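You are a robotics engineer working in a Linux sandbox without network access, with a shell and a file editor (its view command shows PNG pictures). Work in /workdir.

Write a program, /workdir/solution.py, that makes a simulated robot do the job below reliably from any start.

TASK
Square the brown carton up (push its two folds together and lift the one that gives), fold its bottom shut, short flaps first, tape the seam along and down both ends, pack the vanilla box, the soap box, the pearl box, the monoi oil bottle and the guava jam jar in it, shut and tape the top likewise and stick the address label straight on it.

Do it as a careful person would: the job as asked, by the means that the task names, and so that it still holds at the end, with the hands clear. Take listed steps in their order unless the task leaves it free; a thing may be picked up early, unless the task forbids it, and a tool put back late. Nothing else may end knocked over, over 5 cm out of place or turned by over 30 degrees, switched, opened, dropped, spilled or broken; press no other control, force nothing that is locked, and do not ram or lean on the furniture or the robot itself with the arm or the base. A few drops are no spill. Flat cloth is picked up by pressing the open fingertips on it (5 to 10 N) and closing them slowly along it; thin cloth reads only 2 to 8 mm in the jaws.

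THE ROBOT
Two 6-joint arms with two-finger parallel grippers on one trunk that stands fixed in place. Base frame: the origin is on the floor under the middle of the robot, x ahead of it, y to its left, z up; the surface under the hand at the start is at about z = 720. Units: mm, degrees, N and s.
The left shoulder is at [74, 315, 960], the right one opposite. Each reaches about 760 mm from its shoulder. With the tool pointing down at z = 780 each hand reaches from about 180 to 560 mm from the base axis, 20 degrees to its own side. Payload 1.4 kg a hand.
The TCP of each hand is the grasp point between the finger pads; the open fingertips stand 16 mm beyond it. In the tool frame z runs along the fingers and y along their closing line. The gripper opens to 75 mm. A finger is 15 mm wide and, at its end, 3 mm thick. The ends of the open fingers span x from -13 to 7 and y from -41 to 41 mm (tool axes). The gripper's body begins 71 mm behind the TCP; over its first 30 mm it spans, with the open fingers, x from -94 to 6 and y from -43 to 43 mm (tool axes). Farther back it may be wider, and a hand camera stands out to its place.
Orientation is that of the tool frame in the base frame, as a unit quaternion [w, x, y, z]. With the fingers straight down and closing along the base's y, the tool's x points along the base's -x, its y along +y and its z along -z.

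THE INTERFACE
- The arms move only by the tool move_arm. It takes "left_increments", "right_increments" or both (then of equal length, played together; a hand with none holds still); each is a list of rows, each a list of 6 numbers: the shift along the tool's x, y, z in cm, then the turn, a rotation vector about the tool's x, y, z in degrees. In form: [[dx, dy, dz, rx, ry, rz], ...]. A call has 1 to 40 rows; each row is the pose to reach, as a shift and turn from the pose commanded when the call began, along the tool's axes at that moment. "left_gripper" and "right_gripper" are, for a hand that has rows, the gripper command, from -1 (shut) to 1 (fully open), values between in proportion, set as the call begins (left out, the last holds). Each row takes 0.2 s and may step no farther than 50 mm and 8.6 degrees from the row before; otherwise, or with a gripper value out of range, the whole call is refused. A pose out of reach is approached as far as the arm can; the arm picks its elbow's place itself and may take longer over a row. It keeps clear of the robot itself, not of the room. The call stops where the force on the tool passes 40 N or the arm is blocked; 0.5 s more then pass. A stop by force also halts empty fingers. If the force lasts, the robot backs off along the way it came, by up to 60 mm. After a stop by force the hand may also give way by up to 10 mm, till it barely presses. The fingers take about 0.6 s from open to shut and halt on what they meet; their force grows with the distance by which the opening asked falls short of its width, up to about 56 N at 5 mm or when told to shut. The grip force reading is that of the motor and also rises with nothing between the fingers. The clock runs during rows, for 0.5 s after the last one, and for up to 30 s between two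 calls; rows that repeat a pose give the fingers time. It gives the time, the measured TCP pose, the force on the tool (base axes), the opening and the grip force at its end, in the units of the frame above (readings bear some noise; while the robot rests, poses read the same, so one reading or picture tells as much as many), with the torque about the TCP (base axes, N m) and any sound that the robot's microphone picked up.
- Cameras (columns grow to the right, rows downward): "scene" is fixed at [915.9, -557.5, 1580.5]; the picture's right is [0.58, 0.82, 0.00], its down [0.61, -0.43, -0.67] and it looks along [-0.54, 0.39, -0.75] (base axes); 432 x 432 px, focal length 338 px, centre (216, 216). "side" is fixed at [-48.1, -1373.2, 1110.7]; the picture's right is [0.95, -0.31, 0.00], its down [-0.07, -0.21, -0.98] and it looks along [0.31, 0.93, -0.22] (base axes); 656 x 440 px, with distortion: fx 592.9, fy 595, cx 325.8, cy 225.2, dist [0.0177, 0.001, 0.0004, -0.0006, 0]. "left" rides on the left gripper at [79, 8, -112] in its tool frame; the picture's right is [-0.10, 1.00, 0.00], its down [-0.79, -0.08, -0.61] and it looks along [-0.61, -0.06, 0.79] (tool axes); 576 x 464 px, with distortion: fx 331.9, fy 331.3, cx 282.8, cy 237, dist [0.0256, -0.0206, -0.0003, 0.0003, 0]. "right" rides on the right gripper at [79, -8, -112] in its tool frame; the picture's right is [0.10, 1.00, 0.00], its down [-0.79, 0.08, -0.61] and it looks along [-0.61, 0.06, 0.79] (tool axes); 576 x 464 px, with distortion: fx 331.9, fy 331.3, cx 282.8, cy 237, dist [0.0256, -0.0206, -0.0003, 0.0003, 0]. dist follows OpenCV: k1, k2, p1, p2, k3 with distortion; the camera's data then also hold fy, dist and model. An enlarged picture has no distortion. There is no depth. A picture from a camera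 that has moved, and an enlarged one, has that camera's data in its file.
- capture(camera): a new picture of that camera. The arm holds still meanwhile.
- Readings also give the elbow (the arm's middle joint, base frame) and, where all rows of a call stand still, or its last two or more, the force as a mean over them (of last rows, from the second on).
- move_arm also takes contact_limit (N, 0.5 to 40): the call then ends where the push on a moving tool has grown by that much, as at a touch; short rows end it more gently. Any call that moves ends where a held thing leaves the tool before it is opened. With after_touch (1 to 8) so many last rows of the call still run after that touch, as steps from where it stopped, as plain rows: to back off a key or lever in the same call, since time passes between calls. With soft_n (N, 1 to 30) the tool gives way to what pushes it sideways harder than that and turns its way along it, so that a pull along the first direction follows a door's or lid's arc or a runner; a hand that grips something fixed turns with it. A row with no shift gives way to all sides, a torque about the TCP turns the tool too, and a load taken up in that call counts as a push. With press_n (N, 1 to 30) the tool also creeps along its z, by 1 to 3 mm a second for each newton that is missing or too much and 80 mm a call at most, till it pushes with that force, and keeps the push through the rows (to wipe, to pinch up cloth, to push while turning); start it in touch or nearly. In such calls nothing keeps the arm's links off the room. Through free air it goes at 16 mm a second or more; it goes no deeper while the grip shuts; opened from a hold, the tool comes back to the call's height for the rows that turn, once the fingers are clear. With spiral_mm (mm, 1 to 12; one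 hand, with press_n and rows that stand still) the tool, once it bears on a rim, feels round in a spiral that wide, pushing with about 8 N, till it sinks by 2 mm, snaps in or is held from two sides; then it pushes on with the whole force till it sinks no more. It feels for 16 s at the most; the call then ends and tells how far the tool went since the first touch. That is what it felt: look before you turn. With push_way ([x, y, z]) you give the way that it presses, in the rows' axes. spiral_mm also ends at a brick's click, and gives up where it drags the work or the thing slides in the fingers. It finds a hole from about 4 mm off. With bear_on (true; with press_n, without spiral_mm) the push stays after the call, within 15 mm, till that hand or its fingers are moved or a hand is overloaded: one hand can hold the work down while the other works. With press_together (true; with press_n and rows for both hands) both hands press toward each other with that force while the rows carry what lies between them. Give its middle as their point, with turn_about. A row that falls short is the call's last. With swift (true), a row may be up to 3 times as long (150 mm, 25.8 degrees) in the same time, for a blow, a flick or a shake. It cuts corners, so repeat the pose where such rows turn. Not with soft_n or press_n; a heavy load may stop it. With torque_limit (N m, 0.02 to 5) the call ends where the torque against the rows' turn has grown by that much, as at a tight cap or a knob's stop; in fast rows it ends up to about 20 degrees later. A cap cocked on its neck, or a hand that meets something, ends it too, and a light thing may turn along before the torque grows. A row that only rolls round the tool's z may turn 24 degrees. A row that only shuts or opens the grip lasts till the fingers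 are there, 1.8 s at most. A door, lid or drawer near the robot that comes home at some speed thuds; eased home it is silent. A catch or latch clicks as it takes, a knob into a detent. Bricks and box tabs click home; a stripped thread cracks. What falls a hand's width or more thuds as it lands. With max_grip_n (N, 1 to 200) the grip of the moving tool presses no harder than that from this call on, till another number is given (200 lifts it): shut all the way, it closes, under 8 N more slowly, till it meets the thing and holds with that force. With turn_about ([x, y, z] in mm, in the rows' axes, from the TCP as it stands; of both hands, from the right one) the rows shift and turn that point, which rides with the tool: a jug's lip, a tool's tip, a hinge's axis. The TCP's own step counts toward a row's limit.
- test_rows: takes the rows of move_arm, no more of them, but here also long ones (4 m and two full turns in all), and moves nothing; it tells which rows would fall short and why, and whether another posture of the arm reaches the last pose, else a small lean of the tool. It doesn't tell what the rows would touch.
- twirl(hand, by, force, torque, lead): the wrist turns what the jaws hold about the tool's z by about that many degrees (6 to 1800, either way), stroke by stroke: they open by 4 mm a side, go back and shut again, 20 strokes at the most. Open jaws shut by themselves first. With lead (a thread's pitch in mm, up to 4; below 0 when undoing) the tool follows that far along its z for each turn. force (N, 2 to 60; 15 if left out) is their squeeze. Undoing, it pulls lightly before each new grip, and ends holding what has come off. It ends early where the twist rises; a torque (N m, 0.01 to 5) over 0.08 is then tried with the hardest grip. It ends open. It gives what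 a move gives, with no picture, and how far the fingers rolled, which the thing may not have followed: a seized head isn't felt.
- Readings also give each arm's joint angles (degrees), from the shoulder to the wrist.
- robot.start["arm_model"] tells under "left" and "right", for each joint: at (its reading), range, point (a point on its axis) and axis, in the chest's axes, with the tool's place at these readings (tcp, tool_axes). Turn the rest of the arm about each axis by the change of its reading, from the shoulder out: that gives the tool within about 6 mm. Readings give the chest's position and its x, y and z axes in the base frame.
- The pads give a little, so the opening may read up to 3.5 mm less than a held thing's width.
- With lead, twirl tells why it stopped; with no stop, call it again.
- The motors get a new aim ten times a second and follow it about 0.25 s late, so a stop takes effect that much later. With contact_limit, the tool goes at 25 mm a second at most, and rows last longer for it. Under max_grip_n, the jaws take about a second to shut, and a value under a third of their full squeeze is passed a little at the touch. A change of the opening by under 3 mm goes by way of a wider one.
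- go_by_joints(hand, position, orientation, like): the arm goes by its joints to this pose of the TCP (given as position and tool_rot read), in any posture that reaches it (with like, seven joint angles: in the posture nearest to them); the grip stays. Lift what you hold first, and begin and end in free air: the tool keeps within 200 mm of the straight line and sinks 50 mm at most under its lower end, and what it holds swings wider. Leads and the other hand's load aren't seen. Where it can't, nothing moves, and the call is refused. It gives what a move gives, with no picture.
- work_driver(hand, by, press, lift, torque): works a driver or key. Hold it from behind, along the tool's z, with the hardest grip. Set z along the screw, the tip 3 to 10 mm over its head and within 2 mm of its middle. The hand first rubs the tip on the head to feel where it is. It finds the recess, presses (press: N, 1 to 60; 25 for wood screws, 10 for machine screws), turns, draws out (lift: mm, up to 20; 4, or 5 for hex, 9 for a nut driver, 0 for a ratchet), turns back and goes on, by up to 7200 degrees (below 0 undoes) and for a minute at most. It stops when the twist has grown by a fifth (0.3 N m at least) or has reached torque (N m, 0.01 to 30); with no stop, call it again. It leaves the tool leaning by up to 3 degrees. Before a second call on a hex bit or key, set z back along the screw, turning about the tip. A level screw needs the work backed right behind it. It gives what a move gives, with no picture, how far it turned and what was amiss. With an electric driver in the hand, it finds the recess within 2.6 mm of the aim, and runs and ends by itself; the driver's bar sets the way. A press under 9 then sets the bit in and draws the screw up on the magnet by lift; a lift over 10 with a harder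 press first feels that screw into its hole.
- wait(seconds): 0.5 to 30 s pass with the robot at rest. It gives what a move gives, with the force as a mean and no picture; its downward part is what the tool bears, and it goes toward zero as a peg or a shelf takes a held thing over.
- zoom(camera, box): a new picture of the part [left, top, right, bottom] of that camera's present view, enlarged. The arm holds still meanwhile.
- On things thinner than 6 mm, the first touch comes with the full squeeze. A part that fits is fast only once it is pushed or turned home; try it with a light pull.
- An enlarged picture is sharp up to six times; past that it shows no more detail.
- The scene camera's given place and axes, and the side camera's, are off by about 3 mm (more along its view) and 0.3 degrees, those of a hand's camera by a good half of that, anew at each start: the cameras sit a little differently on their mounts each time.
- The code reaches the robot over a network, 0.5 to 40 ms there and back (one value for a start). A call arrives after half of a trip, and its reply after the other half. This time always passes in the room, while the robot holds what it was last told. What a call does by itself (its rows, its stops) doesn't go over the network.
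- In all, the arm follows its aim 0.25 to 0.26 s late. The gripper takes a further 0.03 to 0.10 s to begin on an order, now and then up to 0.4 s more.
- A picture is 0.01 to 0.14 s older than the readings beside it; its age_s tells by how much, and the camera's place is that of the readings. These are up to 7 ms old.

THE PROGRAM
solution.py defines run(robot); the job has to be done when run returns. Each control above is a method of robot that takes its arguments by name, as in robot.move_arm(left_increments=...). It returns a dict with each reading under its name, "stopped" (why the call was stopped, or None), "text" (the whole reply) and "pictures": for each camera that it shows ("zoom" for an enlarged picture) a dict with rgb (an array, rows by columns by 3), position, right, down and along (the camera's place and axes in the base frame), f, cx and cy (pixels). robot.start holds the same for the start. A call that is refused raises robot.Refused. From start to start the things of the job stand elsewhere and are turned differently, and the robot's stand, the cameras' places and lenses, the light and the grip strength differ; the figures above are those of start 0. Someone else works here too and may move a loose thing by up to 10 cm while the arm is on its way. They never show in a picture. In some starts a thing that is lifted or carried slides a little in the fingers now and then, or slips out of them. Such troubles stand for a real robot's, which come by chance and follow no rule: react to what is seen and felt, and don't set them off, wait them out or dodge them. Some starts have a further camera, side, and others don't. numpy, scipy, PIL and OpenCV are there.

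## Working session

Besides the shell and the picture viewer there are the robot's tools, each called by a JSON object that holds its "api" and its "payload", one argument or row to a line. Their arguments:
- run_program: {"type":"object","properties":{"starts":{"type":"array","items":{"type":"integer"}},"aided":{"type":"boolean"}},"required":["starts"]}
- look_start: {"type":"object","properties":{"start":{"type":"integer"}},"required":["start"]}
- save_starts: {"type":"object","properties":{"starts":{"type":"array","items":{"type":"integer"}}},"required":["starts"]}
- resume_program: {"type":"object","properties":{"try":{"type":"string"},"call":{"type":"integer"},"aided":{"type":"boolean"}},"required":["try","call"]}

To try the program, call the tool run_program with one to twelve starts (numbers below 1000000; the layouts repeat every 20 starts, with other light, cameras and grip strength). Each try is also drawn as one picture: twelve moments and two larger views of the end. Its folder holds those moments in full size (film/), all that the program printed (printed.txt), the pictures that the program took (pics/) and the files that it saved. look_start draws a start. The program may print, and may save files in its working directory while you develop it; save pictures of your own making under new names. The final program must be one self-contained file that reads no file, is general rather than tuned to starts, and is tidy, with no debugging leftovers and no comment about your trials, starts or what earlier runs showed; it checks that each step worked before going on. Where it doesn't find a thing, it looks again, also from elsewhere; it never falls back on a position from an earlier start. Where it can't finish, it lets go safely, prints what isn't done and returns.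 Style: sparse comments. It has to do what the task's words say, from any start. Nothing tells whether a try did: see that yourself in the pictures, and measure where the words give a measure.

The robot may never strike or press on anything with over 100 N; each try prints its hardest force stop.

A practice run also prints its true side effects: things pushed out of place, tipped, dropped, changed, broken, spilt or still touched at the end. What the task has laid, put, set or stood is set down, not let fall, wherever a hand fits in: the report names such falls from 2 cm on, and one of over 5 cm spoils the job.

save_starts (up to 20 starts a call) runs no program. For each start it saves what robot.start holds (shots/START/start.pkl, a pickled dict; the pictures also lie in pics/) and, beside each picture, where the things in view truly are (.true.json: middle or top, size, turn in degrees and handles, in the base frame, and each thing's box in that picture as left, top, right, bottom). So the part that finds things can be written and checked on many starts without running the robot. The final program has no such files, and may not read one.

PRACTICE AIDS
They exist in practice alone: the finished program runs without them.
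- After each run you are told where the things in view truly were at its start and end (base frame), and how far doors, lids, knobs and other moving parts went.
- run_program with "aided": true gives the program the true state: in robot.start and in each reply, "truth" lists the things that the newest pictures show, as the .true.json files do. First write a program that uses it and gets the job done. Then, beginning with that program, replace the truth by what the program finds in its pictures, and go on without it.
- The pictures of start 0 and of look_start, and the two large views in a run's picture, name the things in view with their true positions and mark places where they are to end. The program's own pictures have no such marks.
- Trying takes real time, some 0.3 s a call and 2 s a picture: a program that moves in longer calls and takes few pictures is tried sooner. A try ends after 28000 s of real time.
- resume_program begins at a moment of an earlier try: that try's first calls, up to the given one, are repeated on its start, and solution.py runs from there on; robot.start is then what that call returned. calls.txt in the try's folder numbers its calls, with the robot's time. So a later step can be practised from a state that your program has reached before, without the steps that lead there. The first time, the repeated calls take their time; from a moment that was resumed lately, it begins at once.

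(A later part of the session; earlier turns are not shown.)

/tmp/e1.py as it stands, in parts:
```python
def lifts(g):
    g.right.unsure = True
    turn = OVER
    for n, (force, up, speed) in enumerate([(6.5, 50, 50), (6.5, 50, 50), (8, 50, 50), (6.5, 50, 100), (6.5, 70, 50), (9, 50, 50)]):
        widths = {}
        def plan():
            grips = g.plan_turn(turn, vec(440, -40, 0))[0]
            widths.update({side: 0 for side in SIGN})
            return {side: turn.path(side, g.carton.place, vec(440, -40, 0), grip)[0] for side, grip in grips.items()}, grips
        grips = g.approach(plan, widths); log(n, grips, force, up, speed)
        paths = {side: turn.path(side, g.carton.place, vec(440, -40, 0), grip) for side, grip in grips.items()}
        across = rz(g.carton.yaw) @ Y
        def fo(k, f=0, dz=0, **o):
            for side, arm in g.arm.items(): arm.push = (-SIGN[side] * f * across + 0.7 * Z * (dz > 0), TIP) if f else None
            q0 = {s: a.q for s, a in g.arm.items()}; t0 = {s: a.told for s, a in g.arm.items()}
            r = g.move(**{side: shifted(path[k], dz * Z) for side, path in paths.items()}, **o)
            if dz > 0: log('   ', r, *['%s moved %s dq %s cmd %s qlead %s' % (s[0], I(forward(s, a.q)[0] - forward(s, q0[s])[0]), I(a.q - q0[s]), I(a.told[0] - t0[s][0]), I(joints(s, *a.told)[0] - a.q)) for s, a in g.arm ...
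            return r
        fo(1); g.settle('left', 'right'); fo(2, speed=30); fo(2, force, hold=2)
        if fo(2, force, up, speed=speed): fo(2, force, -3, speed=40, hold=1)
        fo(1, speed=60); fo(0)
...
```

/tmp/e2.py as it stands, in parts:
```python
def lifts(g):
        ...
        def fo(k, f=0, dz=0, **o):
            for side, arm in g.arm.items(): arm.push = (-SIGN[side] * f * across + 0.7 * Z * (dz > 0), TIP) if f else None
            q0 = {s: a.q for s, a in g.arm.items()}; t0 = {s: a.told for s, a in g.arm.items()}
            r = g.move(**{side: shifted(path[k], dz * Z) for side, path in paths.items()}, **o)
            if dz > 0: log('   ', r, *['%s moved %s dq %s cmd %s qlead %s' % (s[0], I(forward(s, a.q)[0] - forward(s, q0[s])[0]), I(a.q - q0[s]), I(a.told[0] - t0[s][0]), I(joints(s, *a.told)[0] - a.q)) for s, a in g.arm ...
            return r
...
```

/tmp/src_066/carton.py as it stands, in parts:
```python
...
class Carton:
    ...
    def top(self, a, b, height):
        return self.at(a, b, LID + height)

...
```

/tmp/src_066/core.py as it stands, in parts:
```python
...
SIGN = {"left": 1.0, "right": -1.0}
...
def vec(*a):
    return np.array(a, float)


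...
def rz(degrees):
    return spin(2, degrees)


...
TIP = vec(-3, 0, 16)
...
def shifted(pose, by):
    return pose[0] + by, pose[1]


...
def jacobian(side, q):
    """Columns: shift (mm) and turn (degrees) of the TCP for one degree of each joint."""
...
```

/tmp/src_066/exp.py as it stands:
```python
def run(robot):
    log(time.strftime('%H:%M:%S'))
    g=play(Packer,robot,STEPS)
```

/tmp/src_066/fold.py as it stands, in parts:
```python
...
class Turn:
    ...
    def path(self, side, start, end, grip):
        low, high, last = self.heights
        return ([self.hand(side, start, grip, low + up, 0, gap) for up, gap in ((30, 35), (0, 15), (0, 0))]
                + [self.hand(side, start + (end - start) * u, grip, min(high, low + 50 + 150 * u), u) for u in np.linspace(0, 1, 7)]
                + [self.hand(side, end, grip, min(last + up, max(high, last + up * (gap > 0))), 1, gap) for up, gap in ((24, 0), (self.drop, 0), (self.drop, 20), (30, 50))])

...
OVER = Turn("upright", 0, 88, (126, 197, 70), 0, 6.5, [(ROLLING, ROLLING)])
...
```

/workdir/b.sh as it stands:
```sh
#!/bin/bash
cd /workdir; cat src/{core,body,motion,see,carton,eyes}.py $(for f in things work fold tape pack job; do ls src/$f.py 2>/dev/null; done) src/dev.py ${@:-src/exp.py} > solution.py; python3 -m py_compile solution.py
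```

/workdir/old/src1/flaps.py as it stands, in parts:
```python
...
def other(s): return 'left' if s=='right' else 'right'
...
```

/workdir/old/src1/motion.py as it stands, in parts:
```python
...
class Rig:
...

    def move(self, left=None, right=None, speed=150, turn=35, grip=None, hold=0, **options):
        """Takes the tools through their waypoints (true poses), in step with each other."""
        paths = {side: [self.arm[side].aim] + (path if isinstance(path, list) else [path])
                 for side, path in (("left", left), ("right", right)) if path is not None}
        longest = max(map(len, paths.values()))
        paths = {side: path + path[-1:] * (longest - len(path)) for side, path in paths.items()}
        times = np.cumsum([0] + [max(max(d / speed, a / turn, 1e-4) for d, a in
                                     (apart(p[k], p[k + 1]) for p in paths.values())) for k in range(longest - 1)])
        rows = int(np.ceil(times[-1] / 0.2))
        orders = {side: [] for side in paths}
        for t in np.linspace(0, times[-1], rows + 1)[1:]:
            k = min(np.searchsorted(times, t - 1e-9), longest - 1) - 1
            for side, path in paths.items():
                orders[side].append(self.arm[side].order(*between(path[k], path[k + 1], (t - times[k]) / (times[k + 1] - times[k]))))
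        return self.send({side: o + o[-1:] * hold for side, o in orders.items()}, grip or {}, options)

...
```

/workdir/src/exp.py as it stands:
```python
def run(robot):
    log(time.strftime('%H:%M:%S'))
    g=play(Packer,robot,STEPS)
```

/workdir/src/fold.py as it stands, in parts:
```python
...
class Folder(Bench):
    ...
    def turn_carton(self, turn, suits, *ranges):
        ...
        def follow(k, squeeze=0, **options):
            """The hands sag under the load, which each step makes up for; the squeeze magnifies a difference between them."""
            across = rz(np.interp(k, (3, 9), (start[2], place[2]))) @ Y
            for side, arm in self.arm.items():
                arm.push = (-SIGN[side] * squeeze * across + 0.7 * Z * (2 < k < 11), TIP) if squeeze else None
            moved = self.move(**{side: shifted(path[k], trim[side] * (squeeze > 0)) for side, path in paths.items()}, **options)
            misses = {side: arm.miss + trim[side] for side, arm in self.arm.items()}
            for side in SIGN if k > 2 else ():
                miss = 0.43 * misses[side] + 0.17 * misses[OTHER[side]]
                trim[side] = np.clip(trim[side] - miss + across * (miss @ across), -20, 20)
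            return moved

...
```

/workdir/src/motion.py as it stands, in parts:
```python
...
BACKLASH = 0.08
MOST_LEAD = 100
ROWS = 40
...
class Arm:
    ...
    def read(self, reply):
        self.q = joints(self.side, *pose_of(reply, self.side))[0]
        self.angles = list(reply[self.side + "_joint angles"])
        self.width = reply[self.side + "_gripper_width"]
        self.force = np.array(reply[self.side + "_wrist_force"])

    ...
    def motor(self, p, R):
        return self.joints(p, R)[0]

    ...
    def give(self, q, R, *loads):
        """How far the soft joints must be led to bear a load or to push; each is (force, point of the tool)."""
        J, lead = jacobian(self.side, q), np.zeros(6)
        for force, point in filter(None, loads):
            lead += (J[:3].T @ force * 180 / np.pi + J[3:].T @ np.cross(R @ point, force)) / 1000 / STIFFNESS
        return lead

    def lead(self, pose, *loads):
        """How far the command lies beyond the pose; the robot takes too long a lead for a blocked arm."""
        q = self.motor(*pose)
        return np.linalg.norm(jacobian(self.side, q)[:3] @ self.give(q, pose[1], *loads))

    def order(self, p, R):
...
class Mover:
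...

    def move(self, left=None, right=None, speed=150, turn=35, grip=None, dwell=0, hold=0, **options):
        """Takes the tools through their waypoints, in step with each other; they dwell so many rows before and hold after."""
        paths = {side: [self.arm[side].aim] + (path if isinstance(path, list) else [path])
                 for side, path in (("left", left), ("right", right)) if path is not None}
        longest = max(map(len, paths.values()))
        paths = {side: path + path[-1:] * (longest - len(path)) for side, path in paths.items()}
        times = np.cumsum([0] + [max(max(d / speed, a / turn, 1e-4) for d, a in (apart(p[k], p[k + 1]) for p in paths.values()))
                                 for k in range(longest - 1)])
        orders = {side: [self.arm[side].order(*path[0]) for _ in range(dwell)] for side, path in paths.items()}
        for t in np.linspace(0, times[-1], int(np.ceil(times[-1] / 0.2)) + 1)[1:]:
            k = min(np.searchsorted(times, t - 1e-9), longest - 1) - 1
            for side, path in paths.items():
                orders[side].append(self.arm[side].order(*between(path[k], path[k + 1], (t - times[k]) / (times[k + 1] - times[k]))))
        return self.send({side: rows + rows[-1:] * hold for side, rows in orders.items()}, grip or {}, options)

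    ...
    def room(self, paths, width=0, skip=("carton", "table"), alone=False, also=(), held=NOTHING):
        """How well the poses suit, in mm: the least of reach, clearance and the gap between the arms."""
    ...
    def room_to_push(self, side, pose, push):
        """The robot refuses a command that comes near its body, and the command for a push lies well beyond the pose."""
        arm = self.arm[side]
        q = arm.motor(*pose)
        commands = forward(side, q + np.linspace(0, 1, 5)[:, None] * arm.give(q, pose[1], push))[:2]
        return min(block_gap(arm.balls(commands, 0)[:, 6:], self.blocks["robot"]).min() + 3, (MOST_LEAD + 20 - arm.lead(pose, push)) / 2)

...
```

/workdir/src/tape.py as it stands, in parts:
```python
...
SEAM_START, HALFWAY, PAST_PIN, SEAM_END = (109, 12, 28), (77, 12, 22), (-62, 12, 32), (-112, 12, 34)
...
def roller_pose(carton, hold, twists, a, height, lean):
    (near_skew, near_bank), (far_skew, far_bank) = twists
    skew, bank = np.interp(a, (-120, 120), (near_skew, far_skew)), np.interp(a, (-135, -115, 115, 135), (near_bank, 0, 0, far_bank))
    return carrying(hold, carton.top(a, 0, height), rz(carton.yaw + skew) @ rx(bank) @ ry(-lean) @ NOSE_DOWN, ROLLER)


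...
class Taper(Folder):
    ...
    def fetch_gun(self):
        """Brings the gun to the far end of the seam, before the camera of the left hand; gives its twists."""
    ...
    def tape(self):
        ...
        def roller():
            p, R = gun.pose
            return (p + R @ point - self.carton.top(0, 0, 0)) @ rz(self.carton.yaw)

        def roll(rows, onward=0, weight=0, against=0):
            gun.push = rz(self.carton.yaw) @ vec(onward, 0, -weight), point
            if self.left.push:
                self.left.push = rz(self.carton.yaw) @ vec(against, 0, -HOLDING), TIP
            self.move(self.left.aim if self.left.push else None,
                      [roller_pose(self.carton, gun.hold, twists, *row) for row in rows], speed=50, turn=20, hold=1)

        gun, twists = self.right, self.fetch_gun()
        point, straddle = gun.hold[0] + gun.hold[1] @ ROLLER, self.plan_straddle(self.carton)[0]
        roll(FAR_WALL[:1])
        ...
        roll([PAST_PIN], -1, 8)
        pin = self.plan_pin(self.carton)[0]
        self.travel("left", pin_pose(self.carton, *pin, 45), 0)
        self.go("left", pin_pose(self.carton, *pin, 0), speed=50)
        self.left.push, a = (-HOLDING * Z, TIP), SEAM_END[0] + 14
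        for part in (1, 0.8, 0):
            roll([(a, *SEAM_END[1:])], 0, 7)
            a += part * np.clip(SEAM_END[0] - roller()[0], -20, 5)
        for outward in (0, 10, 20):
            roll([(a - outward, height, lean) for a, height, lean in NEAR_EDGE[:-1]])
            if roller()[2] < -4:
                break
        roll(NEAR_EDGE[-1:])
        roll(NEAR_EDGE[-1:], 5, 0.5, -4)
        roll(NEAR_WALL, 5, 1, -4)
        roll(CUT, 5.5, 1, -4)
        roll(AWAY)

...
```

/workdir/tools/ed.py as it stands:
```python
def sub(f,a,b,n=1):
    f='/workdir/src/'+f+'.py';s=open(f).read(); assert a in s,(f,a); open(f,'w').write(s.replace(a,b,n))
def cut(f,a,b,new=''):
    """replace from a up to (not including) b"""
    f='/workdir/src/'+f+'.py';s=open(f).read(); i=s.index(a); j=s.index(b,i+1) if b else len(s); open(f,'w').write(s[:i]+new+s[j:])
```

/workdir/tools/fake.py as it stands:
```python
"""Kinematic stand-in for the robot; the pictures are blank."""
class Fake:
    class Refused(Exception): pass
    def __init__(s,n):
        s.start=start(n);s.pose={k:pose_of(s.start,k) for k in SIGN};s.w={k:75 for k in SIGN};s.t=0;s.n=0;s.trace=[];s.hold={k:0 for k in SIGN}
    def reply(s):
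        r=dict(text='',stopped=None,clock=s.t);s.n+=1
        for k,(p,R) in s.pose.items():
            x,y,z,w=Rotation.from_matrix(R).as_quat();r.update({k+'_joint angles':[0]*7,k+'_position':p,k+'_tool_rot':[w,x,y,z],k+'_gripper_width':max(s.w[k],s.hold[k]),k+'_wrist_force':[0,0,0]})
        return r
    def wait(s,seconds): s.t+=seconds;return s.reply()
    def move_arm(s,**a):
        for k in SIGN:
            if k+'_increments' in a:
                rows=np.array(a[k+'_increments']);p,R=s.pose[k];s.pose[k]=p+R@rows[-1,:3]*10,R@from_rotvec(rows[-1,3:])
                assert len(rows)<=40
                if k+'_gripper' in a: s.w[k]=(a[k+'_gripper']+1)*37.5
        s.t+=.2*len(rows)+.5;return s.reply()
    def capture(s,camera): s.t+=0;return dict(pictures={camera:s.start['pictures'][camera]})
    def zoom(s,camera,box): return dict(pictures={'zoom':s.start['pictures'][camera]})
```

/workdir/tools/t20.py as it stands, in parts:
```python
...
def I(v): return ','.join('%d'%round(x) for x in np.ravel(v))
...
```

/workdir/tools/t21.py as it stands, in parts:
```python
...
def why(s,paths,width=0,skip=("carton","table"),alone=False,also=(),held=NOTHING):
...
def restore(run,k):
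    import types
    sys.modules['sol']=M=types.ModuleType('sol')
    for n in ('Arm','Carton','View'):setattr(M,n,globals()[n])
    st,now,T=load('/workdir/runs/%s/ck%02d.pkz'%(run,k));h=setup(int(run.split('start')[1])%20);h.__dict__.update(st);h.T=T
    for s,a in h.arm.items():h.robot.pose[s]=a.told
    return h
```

```bash
cd /workdir; cat > tools/t43.py <<'E'
exec(open('tools/t21.py').read())
import glob,os
for d in ('064_start24','068_start43','064_start27','068_start41'):
    h=restore(d,6)
    place=vec(max(400,h.edge+110),-40,0);side='left';a=h.arm[side];print(d,I(h.carton.place),h.edge)
    for slant,l0,l1 in ((55,55,0),(55,45,-10),(55,35,-20),(55,35,0),(55,20,0),(45,55,0),(45,45,-10),(45,35,0),(40,45,0)):
        best=max(((h.room({side:OVER.path(side,h.carton.place,place,(0,slant,(l0,l1),(r-55,r+95)))},0,alone=True),r) for r in (12,0,-12,-24)))
        grip=(0,slant,(l0,l1),(best[1]-55,best[1]+95));path=OVER.path(side,h.carton.place,place,grip);o=[]
        for k in (3,4,6):
            q=a.motor(*path[k]);J=jacobian(side,q)[:3]
            sq=J@a.give(q,path[k][1],(-SIGN[side]*6.5*Y+0.7*Z,TIP));o.append(I(sq))
        print('  ',grip,'%.0f'%best[0],o,why(h,{side:path})[:110])
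E
OMP_NUM_THREADS=1 python3 tools/t43.py
```

```text
064_start24 429,-141,4 310.0
   (0, 55, (55, 0), (-79, 71)) 6 ['-13,-28,24', '-10,-25,24', '-7,-19,18'] 5 monoi oil bottle l#12 palm9 | 25 guava jam jar l#13 finger53 | 45 table
   (0, 55, (45, -10), (-79, 71)) 8 ['-11,-28,26', '-8,-25,24', '-6,-18,17'] 7 monoi oil bottle l#12 palm9 | 19 guava jam jar l#13 palm1 | 46 table
   (0, 55, (35, -20), (-79, 71)) 10 ['-9,-28,27', '-7,-24,23', '-5,-17,16'] 10 monoi oil bottle l#12 palm4 | 11 guava jam jar l#13 palm0 | 42 table
   (0, 55, (35, 0), (-79, 71)) 6 ['-9,-28,27', '-7,-24,24', '-6,-18,17'] 5 monoi oil bottle l#12 palm9 | 25 guava jam jar l#13 finger53 | 45 table
   (0, 55, (20, 0), (-79, 71)) 6 ['-6,-27,26', '-5,-23,22', '-5,-17,16'] 5 monoi oil bottle l#12 palm9 | 25 guava jam jar l#13 finger53 | 45 table
   (0, 45, (55, 0), (-79, 71)) 14 ['-11,-33,25', '-9,-31,26', '-5,-24,22'] 13 monoi oil bottle l#12 palm4 | 34 guava jam jar l#13 finger53 | 57 reach l#11 q16,38,116,4,47,95 sp193
   (0, 45, (45, -10), (-79, 71)) 16 ['-9,-33,27', '-7,-31,27', '-4,-23,20'] 15 monoi oil bottle l#12 palm4 | 30 guava jam jar l#13 finger53 | 58 reach l#11 q15,43,108,18,45,95 sp164
   (0, 45, (35, 0), (-79, 71)) 14 ['-7,-34,28', '-5,-30,26', '-4,-23,20'] 13 monoi oil bottle l#12 palm4 | 34 guava jam jar l#13 finger53 | 57 reach l#11 q16,38,116,4,47,95 sp193
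   (0, 40, (45, 0), (-79, 71)) 18 ['-8,-36,27', '-6,-34,27', '-4,-26,22'] 17 monoi oil bottle l#12 palm4 | 41 guava jam jar l#13 finger53 | 56 reach l#11 q17,37,115,8,52,95 sp188
068_start43 460,-132,4 366.0
   (0, 55, (55, 0), (-67, 83)) 14 ['-12,-31,25', '-10,-29,24', '-8,-22,18'] 14 monoi oil bottle l#12 palm0 | 43 reach l#11 q13,52,99,10,39,101 sp135 | 47 table
   (0, 55, (45, -10), (-67, 83)) 15 ['-10,-31,26', '-8,-28,23', '-7,-21,17'] 15 monoi oil bottle l#12 palm5 | 42 reach l#11 q12,56,91,24,37,101 sp111 | 46 table
   (0, 55, (35, -20), (-55, 95)) 13 ['-8,-30,25', '-7,-26,22', '-7,-20,16'] 13 reach l#11 q12,59,85,37,35,113 sp95 | 14 monoi oil bottle l#12 wrist3 | 40 table
   (0, 55, (35, 0), (-67, 83)) 14 ['-8,-31,26', '-7,-28,23', '-7,-21,17'] 14 monoi oil bottle l#12 palm0 | 43 reach l#11 q13,52,99,10,39,101 sp135 | 47 table
   (0, 55, (20, 0), (-67, 83)) 14 ['-6,-30,25', '-6,-26,21', '-7,-21,16'] 14 monoi oil bottle l#12 palm0 | 43 reach l#11 q13,52,99,10,39,101 sp135 | 47 table
   (0, 45, (55, 0), (-67, 83)) 17 ['-10,-36,26', '-8,-34,26', '-6,-27,21'] 16 monoi oil bottle l#12 palm0 | 45 reach l#11 q14,49,97,18,49,100 sp129 | 69 table
   (0, 45, (45, -10), (-55, 95)) 15 ['-7,-36,27', '-6,-33,25', '-6,-25,19'] 15 reach l#11 q14,52,90,32,47,112 sp108 | 28 monoi oil bottle l#12 palm5 | 66 table
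   (0, 45, (35, 0), (-67, 83)) 17 ['-6,-37,27', '-5,-33,24', '-5,-26,19'] 16 monoi oil bottle l#12 palm0 | 45 reach l#11 q14,49,97,18,49,100 sp129 | 69 table
   (0, 40, (45, 0), (-67, 83)) 22 ['-7,-39,27', '-5,-37,25', '-5,-29,21'] 22 monoi oil bottle l#12 palm0 | 45 reach l#11 q16,47,96,22,54,100 sp124 | 80 table
064_start27 413,-69,5 304.0
   (0, 55, (55, 0), (-79, 71)) 46 ['-6,-28,23', '-5,-25,21', '-6,-18,15'] 45 table | 47 monoi oil bottle l#12 motor0 | 55 reach l#0 q28,15,153,-54,63,-55 sp335
   (0, 55, (45, -10), (-79, 71)) 46 ['-5,-28,23', '-4,-24,20', '-5,-17,14'] 46 monoi oil bottle l#12 motor0 | 46 table | 60 reach l#11 q11,52,102,23,32,94 sp143
   (0, 55, (35, -20), (-79, 71)) 43 ['-3,-27,23', '-3,-23,19', '-5,-17,13'] 42 table | 45 monoi oil bottle l#12 motor0 | 60 pearl box l#12 wrist3
   (0, 55, (35, 0), (-79, 71)) 46 ['-3,-27,23', '-4,-23,19', '-5,-17,14'] 45 table | 47 monoi oil bottle l#12 motor0 | 60 reach l#11 q11,48,109,9,34,94 sp168
   (0, 55, (20, 0), (-79, 71)) 46 ['-2,-25,20', '-3,-22,17', '-5,-17,14'] 45 table | 47 monoi oil bottle l#12 motor0 | 60 reach l#11 q11,48,109,9,34,94 sp168
   (0, 45, (55, 0), (-79, 71)) 58 ['-4,-34,25', '-3,-31,24', '-3,-23,18'] 57 monoi oil bottle l#13 palm4 | 59 reach l#0 q34,11,151,-46,78,-54 sp328 | 68 table
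   (0, 45, (45, -10), (-79, 71)) 58 ['-2,-34,25', '-1,-30,22', '-3,-22,17'] 57 monoi oil bottle l#13 palm4 | 63 reach l#11 q13,49,98,32,42,93 sp133 | 68 table
   (0, 45, (35, 0), (-79, 71)) 58 ['0,-33,24', '-1,-29,21', '-3,-22,17'] 57 monoi oil bottle l#13 palm4 | 62 reach l#11 q13,44,108,18,44,93 sp162 | 68 table
   (0, 40, (45, 0), (-79, 71)) 62 ['-1,-36,25', '0,-33,23', '-2,-25,18'] 61 reach l#11 q14,42,106,22,49,93 sp158 | 65 monoi oil bottle l#13 palm4 | 79 table
068_start41 387,-94,5 190.0
   (0, 55, (55, 0), (-79, 71)) 4 ['-7,-29,25', '-5,-25,24', '-5,-18,17'] 4 soap box l#11 finger23 | 4 label l#12 palm0 | 5 label l#12 palm0
   (0, 55, (45, -10), (-67, 83)) 4 ['-5,-28,26', '-4,-23,22', '-4,-16,15'] 4 soap box l#11 finger53 | 11 label l#13 palm0 | 19 label l#12 palm0
   (0, 55, (35, -20), (-55, 95)) 3 ['-3,-26,24', '-3,-21,20', '-4,-15,14'] 2 reach l#11 q12,49,107,27,32,117 sp160 | 2 soap box l#11 finger53 | 17 label l#12 wrist3
   (0, 55, (35, 0), (-79, 71)) 4 ['-3,-28,26', '-3,-24,22', '-4,-17,16'] 4 soap box l#11 finger23 | 4 label l#12 palm0 | 5 label l#12 palm0
   (0, 55, (20, 0), (-79, 71)) 4 ['-1,-26,24', '-2,-22,20', '-4,-16,15'] 4 soap box l#11 finger23 | 4 label l#12 palm0 | 5 label l#12 palm0
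   (0, 45, (55, 0), (-79, 71)) 15 ['-6,-34,26', '-3,-31,26', '-2,-23,20'] 14 label l#12 palm0 | 15 label l#12 palm0 | 23 soap box l#11 finger23
   (0, 45, (45, -10), (-67, 83)) 9 ['-3,-34,27', '-2,-29,25', '-2,-21,18'] 9 label l#12 palm0 | 17 label l#12 palm0 | 22 soap box l#11 finger53
   (0, 45, (35, 0), (-79, 71)) 15 ['-1,-34,27', '0,-30,24', '-2,-22,18'] 14 label l#12 palm0 | 15 label l#12 palm0 | 23 soap box l#11 finger23
   (0, 40, (45, 0), (-79, 71)) 23 ['-2,-37,27', '-1,-34,26', '-1,-25,20'] 22 label l#12 finger53 | 24 label l#12 palm0 | 32 soap box l#11 finger23
```

```bash
cd /workdir; python3 - <<'E'
exec(open('tools/ed.py').read())
sub('motion','def move(self, left=None, right=None, speed=150, turn=35, grip=None, dwell=0, hold=0, **options):\n        """Takes the tools through their waypoints, in step with each other; they dwell so many rows before and hold after."""','def move(self, left=None, right=None, speed=150, turn=35, grip=None, hold=0, **options):\n        """Takes the tools through their waypoints, in step with each other."""')
sub('motion','        orders = {side: [self.arm[side].order(*path[0]) for _ in range(dwell)] for side, path in paths.items()}\n        for t in','        orders = {side: [] for side in paths}\n        for t in')
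s=open('/tmp/e1.py').read()
s=s.replace("[(6.5, 50, 50), (6.5, 50, 50), (8, 50, 50), (6.5, 50, 100), (6.5, 70, 50), (9, 50, 50)]","[(8, 50, 50), (8, 70, 100), (8, 50, 50), (6.5, 50, 50)]")
s=s.replace("r = g.move(**{side: shifted(path[k], dz * Z) for side, path in paths.items()}, **o)","r = g.move(**{side: [shifted(path[k], (dz + 10) * Z)] * (dz > 0) + [shifted(path[k], dz * Z)] for side, path in paths.items()}, **o)")
open('/tmp/e2.py','w').write(s)
E
./b.sh /tmp/e2.py
```

```text
(no output)
```

{"api": "resume_program", "payload": {
  "try": "064_start24",
  "call": 234,
  "aided": true
}}

```text
start 24: the program ran to its end; ended at 504 s after 57 calls; force stops 0; side effects: none; picture: runs/075_start24/film.png
truly, at the start (base frame, mm): brown carton middle [505.0, -15.0, 722.0], turned -90.0 degrees; vanilla box middle [598.0, -626.0, 733.0], turned 85.0 degrees; brown carton inside top [455.0, -15.0, 808.0], turned -90.0 degrees; soap box middle [423.0, 372.0, 734.0], turned -88.0 degrees; pearl box middle [570.0, 337.0, 737.0], turned -66.0 degrees; monoi oil bottle middle [371.0, 208.0, 759.0], turned 152.0 degrees; guava jam jar middle [494.0, 256.0, 753.0], turned -117.0 degrees; address label middle [665.0, 245.0, 795.0], turned -90.0 degrees; brown carton back bottom flap middle [406.0, -185.0, 732.0], turned to 0.0 degrees (shut 90.0, open 0.0); brown carton front bottom flap middle [406.0, -15.0, 722.0], turned to 0.0 degrees (shut 90.0, open 0.0); brown carton right bottom flap middle [410.0, -220.0, 725.0], turned to -0.0 degrees (shut 90.0, open 0.0); brown carton left bottom flap middle [410.0, 20.0, 729.0], turned to 0.0 degrees (shut 90.0, open 0.0); brown carton back wall middle [505.0, -185.0, 732.0], turned to 178.0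 degrees (shut 90.0, open 0.0); brown carton right wall middle [505.0, -220.0, 725.0], turned to 2.0 degrees (shut 90.0, open 0.0); brown carton left wall middle [505.0, 20.0, 729.0], turned to 2.0 degrees (shut 90.0, open 0.0); brown carton back top flap middle [604.0, -185.0, 732.0], turned to 0.0 degrees (shut 90.0, open 0.0)
truly, at the end (base frame, mm): brown carton middle [424.0, -74.0, 861.0], turned -168.0 degrees; vanilla box middle [598.0, -626.0, 733.0], turned 85.0 degrees; brown carton inside top [442.0, -158.0, 911.0], turned -168.0 degrees; soap box middle [423.0, 372.0, 734.0], turned -88.0 degrees; pearl box middle [570.0, 337.0, 737.0], turned -66.0 degrees; monoi oil bottle middle [371.0, 208.0, 759.0], turned 152.0 degrees; guava jam jar middle [494.0, 256.0, 753.0], turned -117.0 degrees; address label middle [665.0, 245.0, 795.0], turned -90.0 degrees; brown carton back wall middle [455.0, -244.0, 861.0], turned to 92.3 degrees (shut 90.0, open 0.0); brown carton back bottom flap middle [445.0, -202.0, 917.0], turned to 89.9 degrees (shut 90.0, open 0.0); brown carton front bottom flap middle [433.0, -116.0, 917.0], turned to 90.2 degrees (shut 90.0, open 0.0); brown carton front top flap middle [424.0, -74.0, 763.0], turned to 1.2 degrees (shut 90.0, open 0.0); brown carton back top flap middle [454.0, -244.0, 763.0], turned to 0.6 degrees (shut 90.0, open 0.0); brown carton right bottom flap middle [363.0, -177.0, 913.0], turned to 90.5 degrees (shut 90.0, open 0.0); brown carton left bottom flap middle [516.0, -141.0, 913.0], turned to 90.1 degrees (shut 90.0, open 0.0); brown carton right wall middle [320.0, -185.0, 861.0], turned to 87.7 degrees (shut 90.0, open 0.0)
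truly, parts that move: brown carton back bottom flap turns from 90 (shut) to 0 (open) degrees: 0 at the start, 0 to 90.1 on the way, 89.9 at the end; brown carton front bottom flap turns from 90 (shut) to 0 (open) degrees: 0 at the start, 0 to 90.3 on the way, 90.2 at the end; brown carton right bottom flap turns from 90 (shut) to 0 (open) degrees: -0 at the start, -0 to 90.7 on the way, 90.5 at the end; brown carton left bottom flap turns from 90 (shut) to 0 (open) degrees: 0 at the start, 0 to 90.3 on the way, 90.1 at the end; brown carton back wall turns from 90 (shut) to 0 (open) degrees: 178 at the start, 92.2 to 178 on the way, 92.3 at the end; brown carton right wall turns from 90 (shut) to 0 (open) degrees: 2 at the start, 2 to 87.8 on the way, 87.7 at the end; brown carton left wall turns from 90 (shut) to 0 (open) degrees: 2 at the start, 2 to 87.8 on the way, 87.8 at the end; brown carton back top flap turns from 90 (shut) to 0 (open) degrees: 0 at the start, 0 to 0.6 on the way, 0.6 at the end
```

```bash
cd /workdir; grep -v SAW runs/075_start24/log.txt | cut -c1-200 | grep -B1 'blocked\|True\|False' | grep -v '^--'
```

```text
m246 t457 lifts/fo l e-1,-1,-1 F0,7,-1 r e1,1,3 F1,-9,0  brow=424,-51,904,-174,86
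    True l moved -4,1,43 dq 0,-11,-1,13,0,0 cmd -2,4,53 qlead 2,0,-1,-4,-5,1 r moved 2,1,54 dq 0,-10,-4,14,0,0 cmd 1,1,46 qlead 2,1,1,1,-6,0
m260 t470 lifts/fo l e-5,-2,-7 F-1,7,-1 r e2,0,1 F1,-8,0  brow=421,-60,915,-171,84
    True l moved -7,1,56 dq 0,-14,-2,18,0,0 cmd 0,2,78 qlead 2,-1,-2,-4,-5,1 r moved 3,2,72 dq 0,-12,-6,17,0,0 cmd 5,0,72 qlead 2,0,0,3,-6,0
m274 t484 lifts/fo l e0,-1,5 F-1,7,2 r e0,1,-2 F0,-5,0  brow=424,-67,906,-170,89
    True l moved -3,2,46 dq 0,-11,-1,13,0,0 cmd -2,5,52 qlead 2,0,-1,-5,-5,1 r moved 1,2,49 dq 0,-8,-4,11,0,0 cmd 2,1,46 qlead 2,1,1,3,-6,1
m288 t499 lifts/fo l e-3,1,-1 F-2,7,0 r e1,2,2 F0,-5,1  brow=422,-70,904,-168,87 ftf=0
    True l moved -5,1,44 dq 0,-11,-1,13,0,0 cmd -2,4,52 qlead 2,0,-1,-4,-4,1 r moved 2,2,52 dq 0,-6,-5,11,0,-1 cmd 1,1,46 qlead 2,1,1,2,-4,1
```

```bash
cd /workdir; python3 - <<'E'
exec(open('tools/ed.py').read())
sub('motion','MOST_LEAD = 100','MOST_LEAD = 93')
sub('motion','(MOST_LEAD + 20 - arm.lead(pose, push)) / 2','(MOST_LEAD + 26 - arm.lead(pose, push)) / 2')
sub('fold','''            moved = self.move(**{side: shifted(path[k], trim[side] * (squeeze > 0)) for side, path in paths.items()}, **options)
''','''            # Coming back down at the end of a lift takes friction off the lead, which would else count as a blocked arm
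            ups = (10, 0) if turn is OVER and k in (3, 4) else (0,)
            moved = self.move(**{side: [shifted(path[k], trim[side] * (squeeze > 0) + up * Z) for up in ups] for side, path in paths.items()}, **options)
''')
sub('tape','''            return (p + R @ point - self.carton.top(0, 0, 0)) @ rz(self.carton.yaw)
''','''            return (p + R @ point - self.carton.top(0, 0, -rise)) @ rz(self.carton.yaw)
''')
sub('tape','''                      [roller_pose(self.carton, gun.hold, twists, *row) for row in rows], speed=50, turn=20, hold=1)

        gun, twists = self.right, self.fetch_gun()
''','''                      [shifted(roller_pose(self.carton, gun.hold, twists, *row), -rise * Z) for row in rows], speed=50, turn=20, hold=1)

        gun, twists, rise = self.right, self.fetch_gun(), 0
''')
sub('tape','''        for outward in (0, 10, 20):
''','''        # Resting on the top, the roller shows how much higher it truly is than reckoned
        rise = np.clip(SEAM_END[1] - roller()[2], -4, 14)
        for outward in (0, 10, 20):
''')
E
for d in runs/068_start4{1,4,7} runs/064_start2{1,7,9} runs/064_start31; do echo $d; grep 'tape/roll' $d/log.txt | sed -E 's/.*T\[([^] ]*)[^]]*\] R\[([^]]*)\].*/T\1R\2/' | grep -A5 '^T-1[01][0-9],.*,1[0-9]R' | grep -v '^m\|^--'| tr '\n' ' ' | cut -c1-520; echo; done
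```

```text
runs/068_start41
T-105,-6,12R-103,-10,2 T-112,-5,12R-113,-10,2 T-111,-5,12R-113,-9,2 T-143,1,2R-141,0,-7 T-135,3,-2R-134,1,-12 T-105,-7,21R-102,-9,12 T-61,0,14R-60,-2,6 T-107,-1,12R-111,-5,6 T-106,-1,13R-111,-5,6 T-141,1,-6R-145,-1,-12 T-134,4,-8R-138,0,-14 T-131,2,-7R-132,-2,-13 T-131,1,-38R-132,-2,-43 T-137,0,-46R-137,-4,-50 

runs/068_start44
T-114,4,13R-113,0,9 T-114,4,13R-113,-1,8 T-145,7,-13R-145,1,-15 T-136,9,-13R-136,2,-15 T-134,4,-14R-132,0,-16 T-136,-1,-55R-132,-6,-55 T-142,2,-52R-136,-4,-52 T-110,-1,12R-114,-4,7 T-109,-1,13R-113,-4,7 T-143,-2,-8R-144,-3,-11 T-135,-2,-10R-138,-2,-13 T-133,-2,-8R-133,-4,-11 T-134,-4,-48R-133,-6,-50 T-139,-5,-50R-139,-5,-51 

runs/068_start47
T-100,-2,13R-101,-7,4 T-113,-3,13R-113,-7,4 T-113,-3,13R-113,-8,4 T-146,4,-1R-146,1,-9 T-137,5,-3R-138,2,-13 T-135,5,-2R-131,1,-8 T-135,2,-39R-131,-2,-42 T-142,1,-43R-138,-2,-48 

runs/064_start21
T-106,-12,14R-111,-4,10 T-107,-11,14R-111,-3,9 T-134,-7,-9R-139,2,-14 T-135,-1,-10R-133,-1,-13 T-134,0,-48R-133,-2,-50 T-140,-2,-50R-137,-2,-50 T-169,0,36R-167,-1,35 T-106,7,13R-87,9,-3 T-155,-8,-23R-137,-8,-37 T-159,-10,-27R-140,-11,-41 T-147,14,-23R-126,15,-33 T-135,10,-17R-110,11,-24 T-133,9,-41R-108,10,-48 

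runs/064_start27
T-110,-11,13R-113,-7,9 T-110,-11,13R-113,-6,9 T-135,-7,-10R-140,0,-15 T-136,-6,-10R-135,-1,-12 T-135,-6,-46R-136,-1,-47 T-141,-7,-51R-133,-7,-49 T-170,0,39R-166,0,39 

runs/064_start29
T-110,-11,13R-115,-3,13 T-109,-11,13R-115,-3,10 T-136,-4,-14R-139,1,-14 T-135,-6,-15R-135,-2,-15 T-134,-11,-55R-135,-8,-54 T-141,-4,-52R-133,-5,-50 T-166,0,37R-161,1,39 T-102,-5,13R-110,-1,12 T-104,-8,13R-112,-2,12 T-135,-3,-13R-139,1,-14 T-134,-3,-15R-136,0,-14 T-135,-4,-52R-136,-1,-51 T-141,-3,-52R-140,1,-48 T-159,-6,37R-163,1,38 

runs/064_start31
T-106,-10,13R-111,-2,10 T-107,-10,13R-110,-3,11 T-133,-6,-10R-138,1,-14 T-132,-9,-12R-135,-1,-14 T-135,-10,-52R-135,-3,-51 T-142,-7,-52R-139,-1,-50 T-169,-7,33R-168,-1,34 
```

```bash
cd /workdir; python3 - <<'E'
exec(open('tools/ed.py').read())
sub('tape','np.clip(SEAM_END[1] - roller()[2], -4, 14)','np.clip(SEAM_END[1] - 1 - roller()[2], -3, 12)')
E
./b.sh; cat tools/t20.py | head -60; (OMP_NUM_THREADS=1 timeout 400 python3 tools/t20.py '[11]' 2>&1 | tail -4 | cut -c1-600) & (OMP_NUM_THREADS=1 timeout 400 python3 tools/t20.py '[3]' 2>&1 | tail -4 | cut -c1-600); wait
```

```text
"""offline feasibility: t20.py layouts [verbose]"""
exec(open('tools/common.py').read());exec(open('tools/fake.py').read())
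import traceback
KN=pickle.load(open('tools/known.pkl','rb')) if os.path.exists('tools/known.pkl') else {}
V=len(sys.argv)>2
gapes=lambda *a:True
class G(Packer):
    def take(s,r):
        Packer.take(s,r)
        for a in s.arm.values():a.q=a.motor(*a.aim)+BACKLASH*a.lag
        return r
    def see_carton(s,*a,**k): s.note_carton(s.carton);return 0
    def see_thing(s,*a): return True
    def see_gun(s,*a): return 1
    def taped(s): s.home();return True
    def shoot(s,*a): pass
    def label(s): s.lay_label(*s.take_label());s.press_label(np.r_[s.carton.top(15,40,0)[:2],0])
    def zoom(s,*a): pass
    def grip(s,side,w,f=200):
        s.robot.hold[side]=s.expect if w==0 else 0;s.expect=3
        return Packer.grip(s,side,w,f)
    def pick(s,side,name,plan,opening,width,force): s.expect=width;return Packer.pick(s,side,name,plan,opening,width,force)
    def drag(s,place,lift): s.out.append('drag'+I(place)+':%d'%s.plan_drag(place)[1]);Packer.drag(s,place,lift)
    def slide_flat(s,*a): s.out.append('slide'+I(a));Packer.slide_flat(s,*a)
    def restage(s,*a): Packer.restage(s,*a);s.out.append('restage '+a[1][:4]+I(s.places[a[1]]));return True
    def choose(s,*a,**k):
        s.depth+=1;r=Packer.choose(s,*a,**k);s.depth-=1
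        if s.depth==0 and (V or r[1]<5) and not any(f.name in('short_room','slot_room','tape_room','plan_turn') for f in traceback.extract_stack()):
            t='%s%s:%d'%(traceback.extract_stack()[-2].name.replace('plan_',''),'('+','.join(x[0] if isinstance(x,str) else str(x).replace(' ','') if isinstance(x,tuple) else '%d'%x for x in r[0])+')',r[1])
            if t not in s.out and (V or traceback.extract_stack()[-3].name not in('short_room','slot_room','<lambda>','<genexpr>','make_room')):s.out.append(t)
        return r
    def move(s,left=None,right=None,**k):
        r=Packer.move(s,left,right,**k)
        for n,p in(('left',left),('right',right)):
            if p is not None:
                m=s.arm[n].margin(*stack(p if isinstance(p,list) else [p])).min()
                if m<0:s.out.append('REACH %s %s %d'%([f.name for f in traceback.extract_stack() if f.name not in('go','move')][-1],n[0],m))
        who=[f.name for f in traceback.extract_stack() if f.name not in('go','move')][-1]
        for n,p in(('left',left),('right',right)):
            if p is not None:
                d=block_gap(s.arm[n].balls(s.arm[n].told)[6:],s.blocks['robot'])
                if d<2:s.out.append('BODY %s %s %d'%(who,n[0],d))
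        g=gap(s.left.balls(s.left.told),s.right.balls(s.right.told))
        if g<25:s.out.append('CGAP %s %d'%(who,g))
        g=gap(s.left.balls(s.left.aim),s.right.balls(s.right.aim))
        if g<33:s.out.append('GAP %s %d'%([f.name for f in traceback.extract_stack() if f.name not in('go','move')][-1],g))
        return r
def I(v): return ','.join('%d'%round(x) for x in np.ravel(v))
def setup(n):
    g=G(Fake(n));g.depth=0;g.expect=3;g.out=[];T=truth(n);v=g.masked(g.scene)
    g.edge=table_edge([v]);g.note_carton(Carton(flat(T)))
    k=KN.get(n,{})
    g.blocks['poster']=k.get('poster') or poster_blocks(poster_foot([v],vec(g.edge+390,g.carton.floor(0,-60,0)[1],0)))
    for name in KINDS:
        p=k.get(name,trueplace(T,name))
        if p is None:
            p,q=find([v],name,vec(g.edge+210,g.carton.floor(0,-60,0)[1]+(370 if name not in('tape gun','vanilla box') else -400),0),(220,260,180));g.out.append('?'+name[:4]+I(p)+' %.2f'%q)
        g.note(name,p)
    g.gun_rest=g.places["tape gun"];g.home();return g
if __name__=='__main__':
   to_short 390,0,-90 cpu0 drag390,0,-90:106
   to_taping 390,-80,10 cpu27 bring(390,-80,10):3 drag390,-40,-40:84 drag390,-80,10:80
   seal 391,-80,10 cpu5 slant(22):3 roller((5,0)):-15 BODY shut_long l -1 BODY roll l -1 BODY roll l -1 BODY roll l -1 BODY roll l -1 roller((5,0)):-13
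   t775 calls 390 cpu 58
   to_short 465,0,-90 cpu0 drag465,0,-90:77
   to_taping 480,-140,0 cpu19 drag502,-70,-45:72 drag480,-140,0:56
   seal 482,-140,0 cpu5 beside(-70,46):0 GAP tape 31 CGAP roll 24
   t831 calls 421 cpu 60
```

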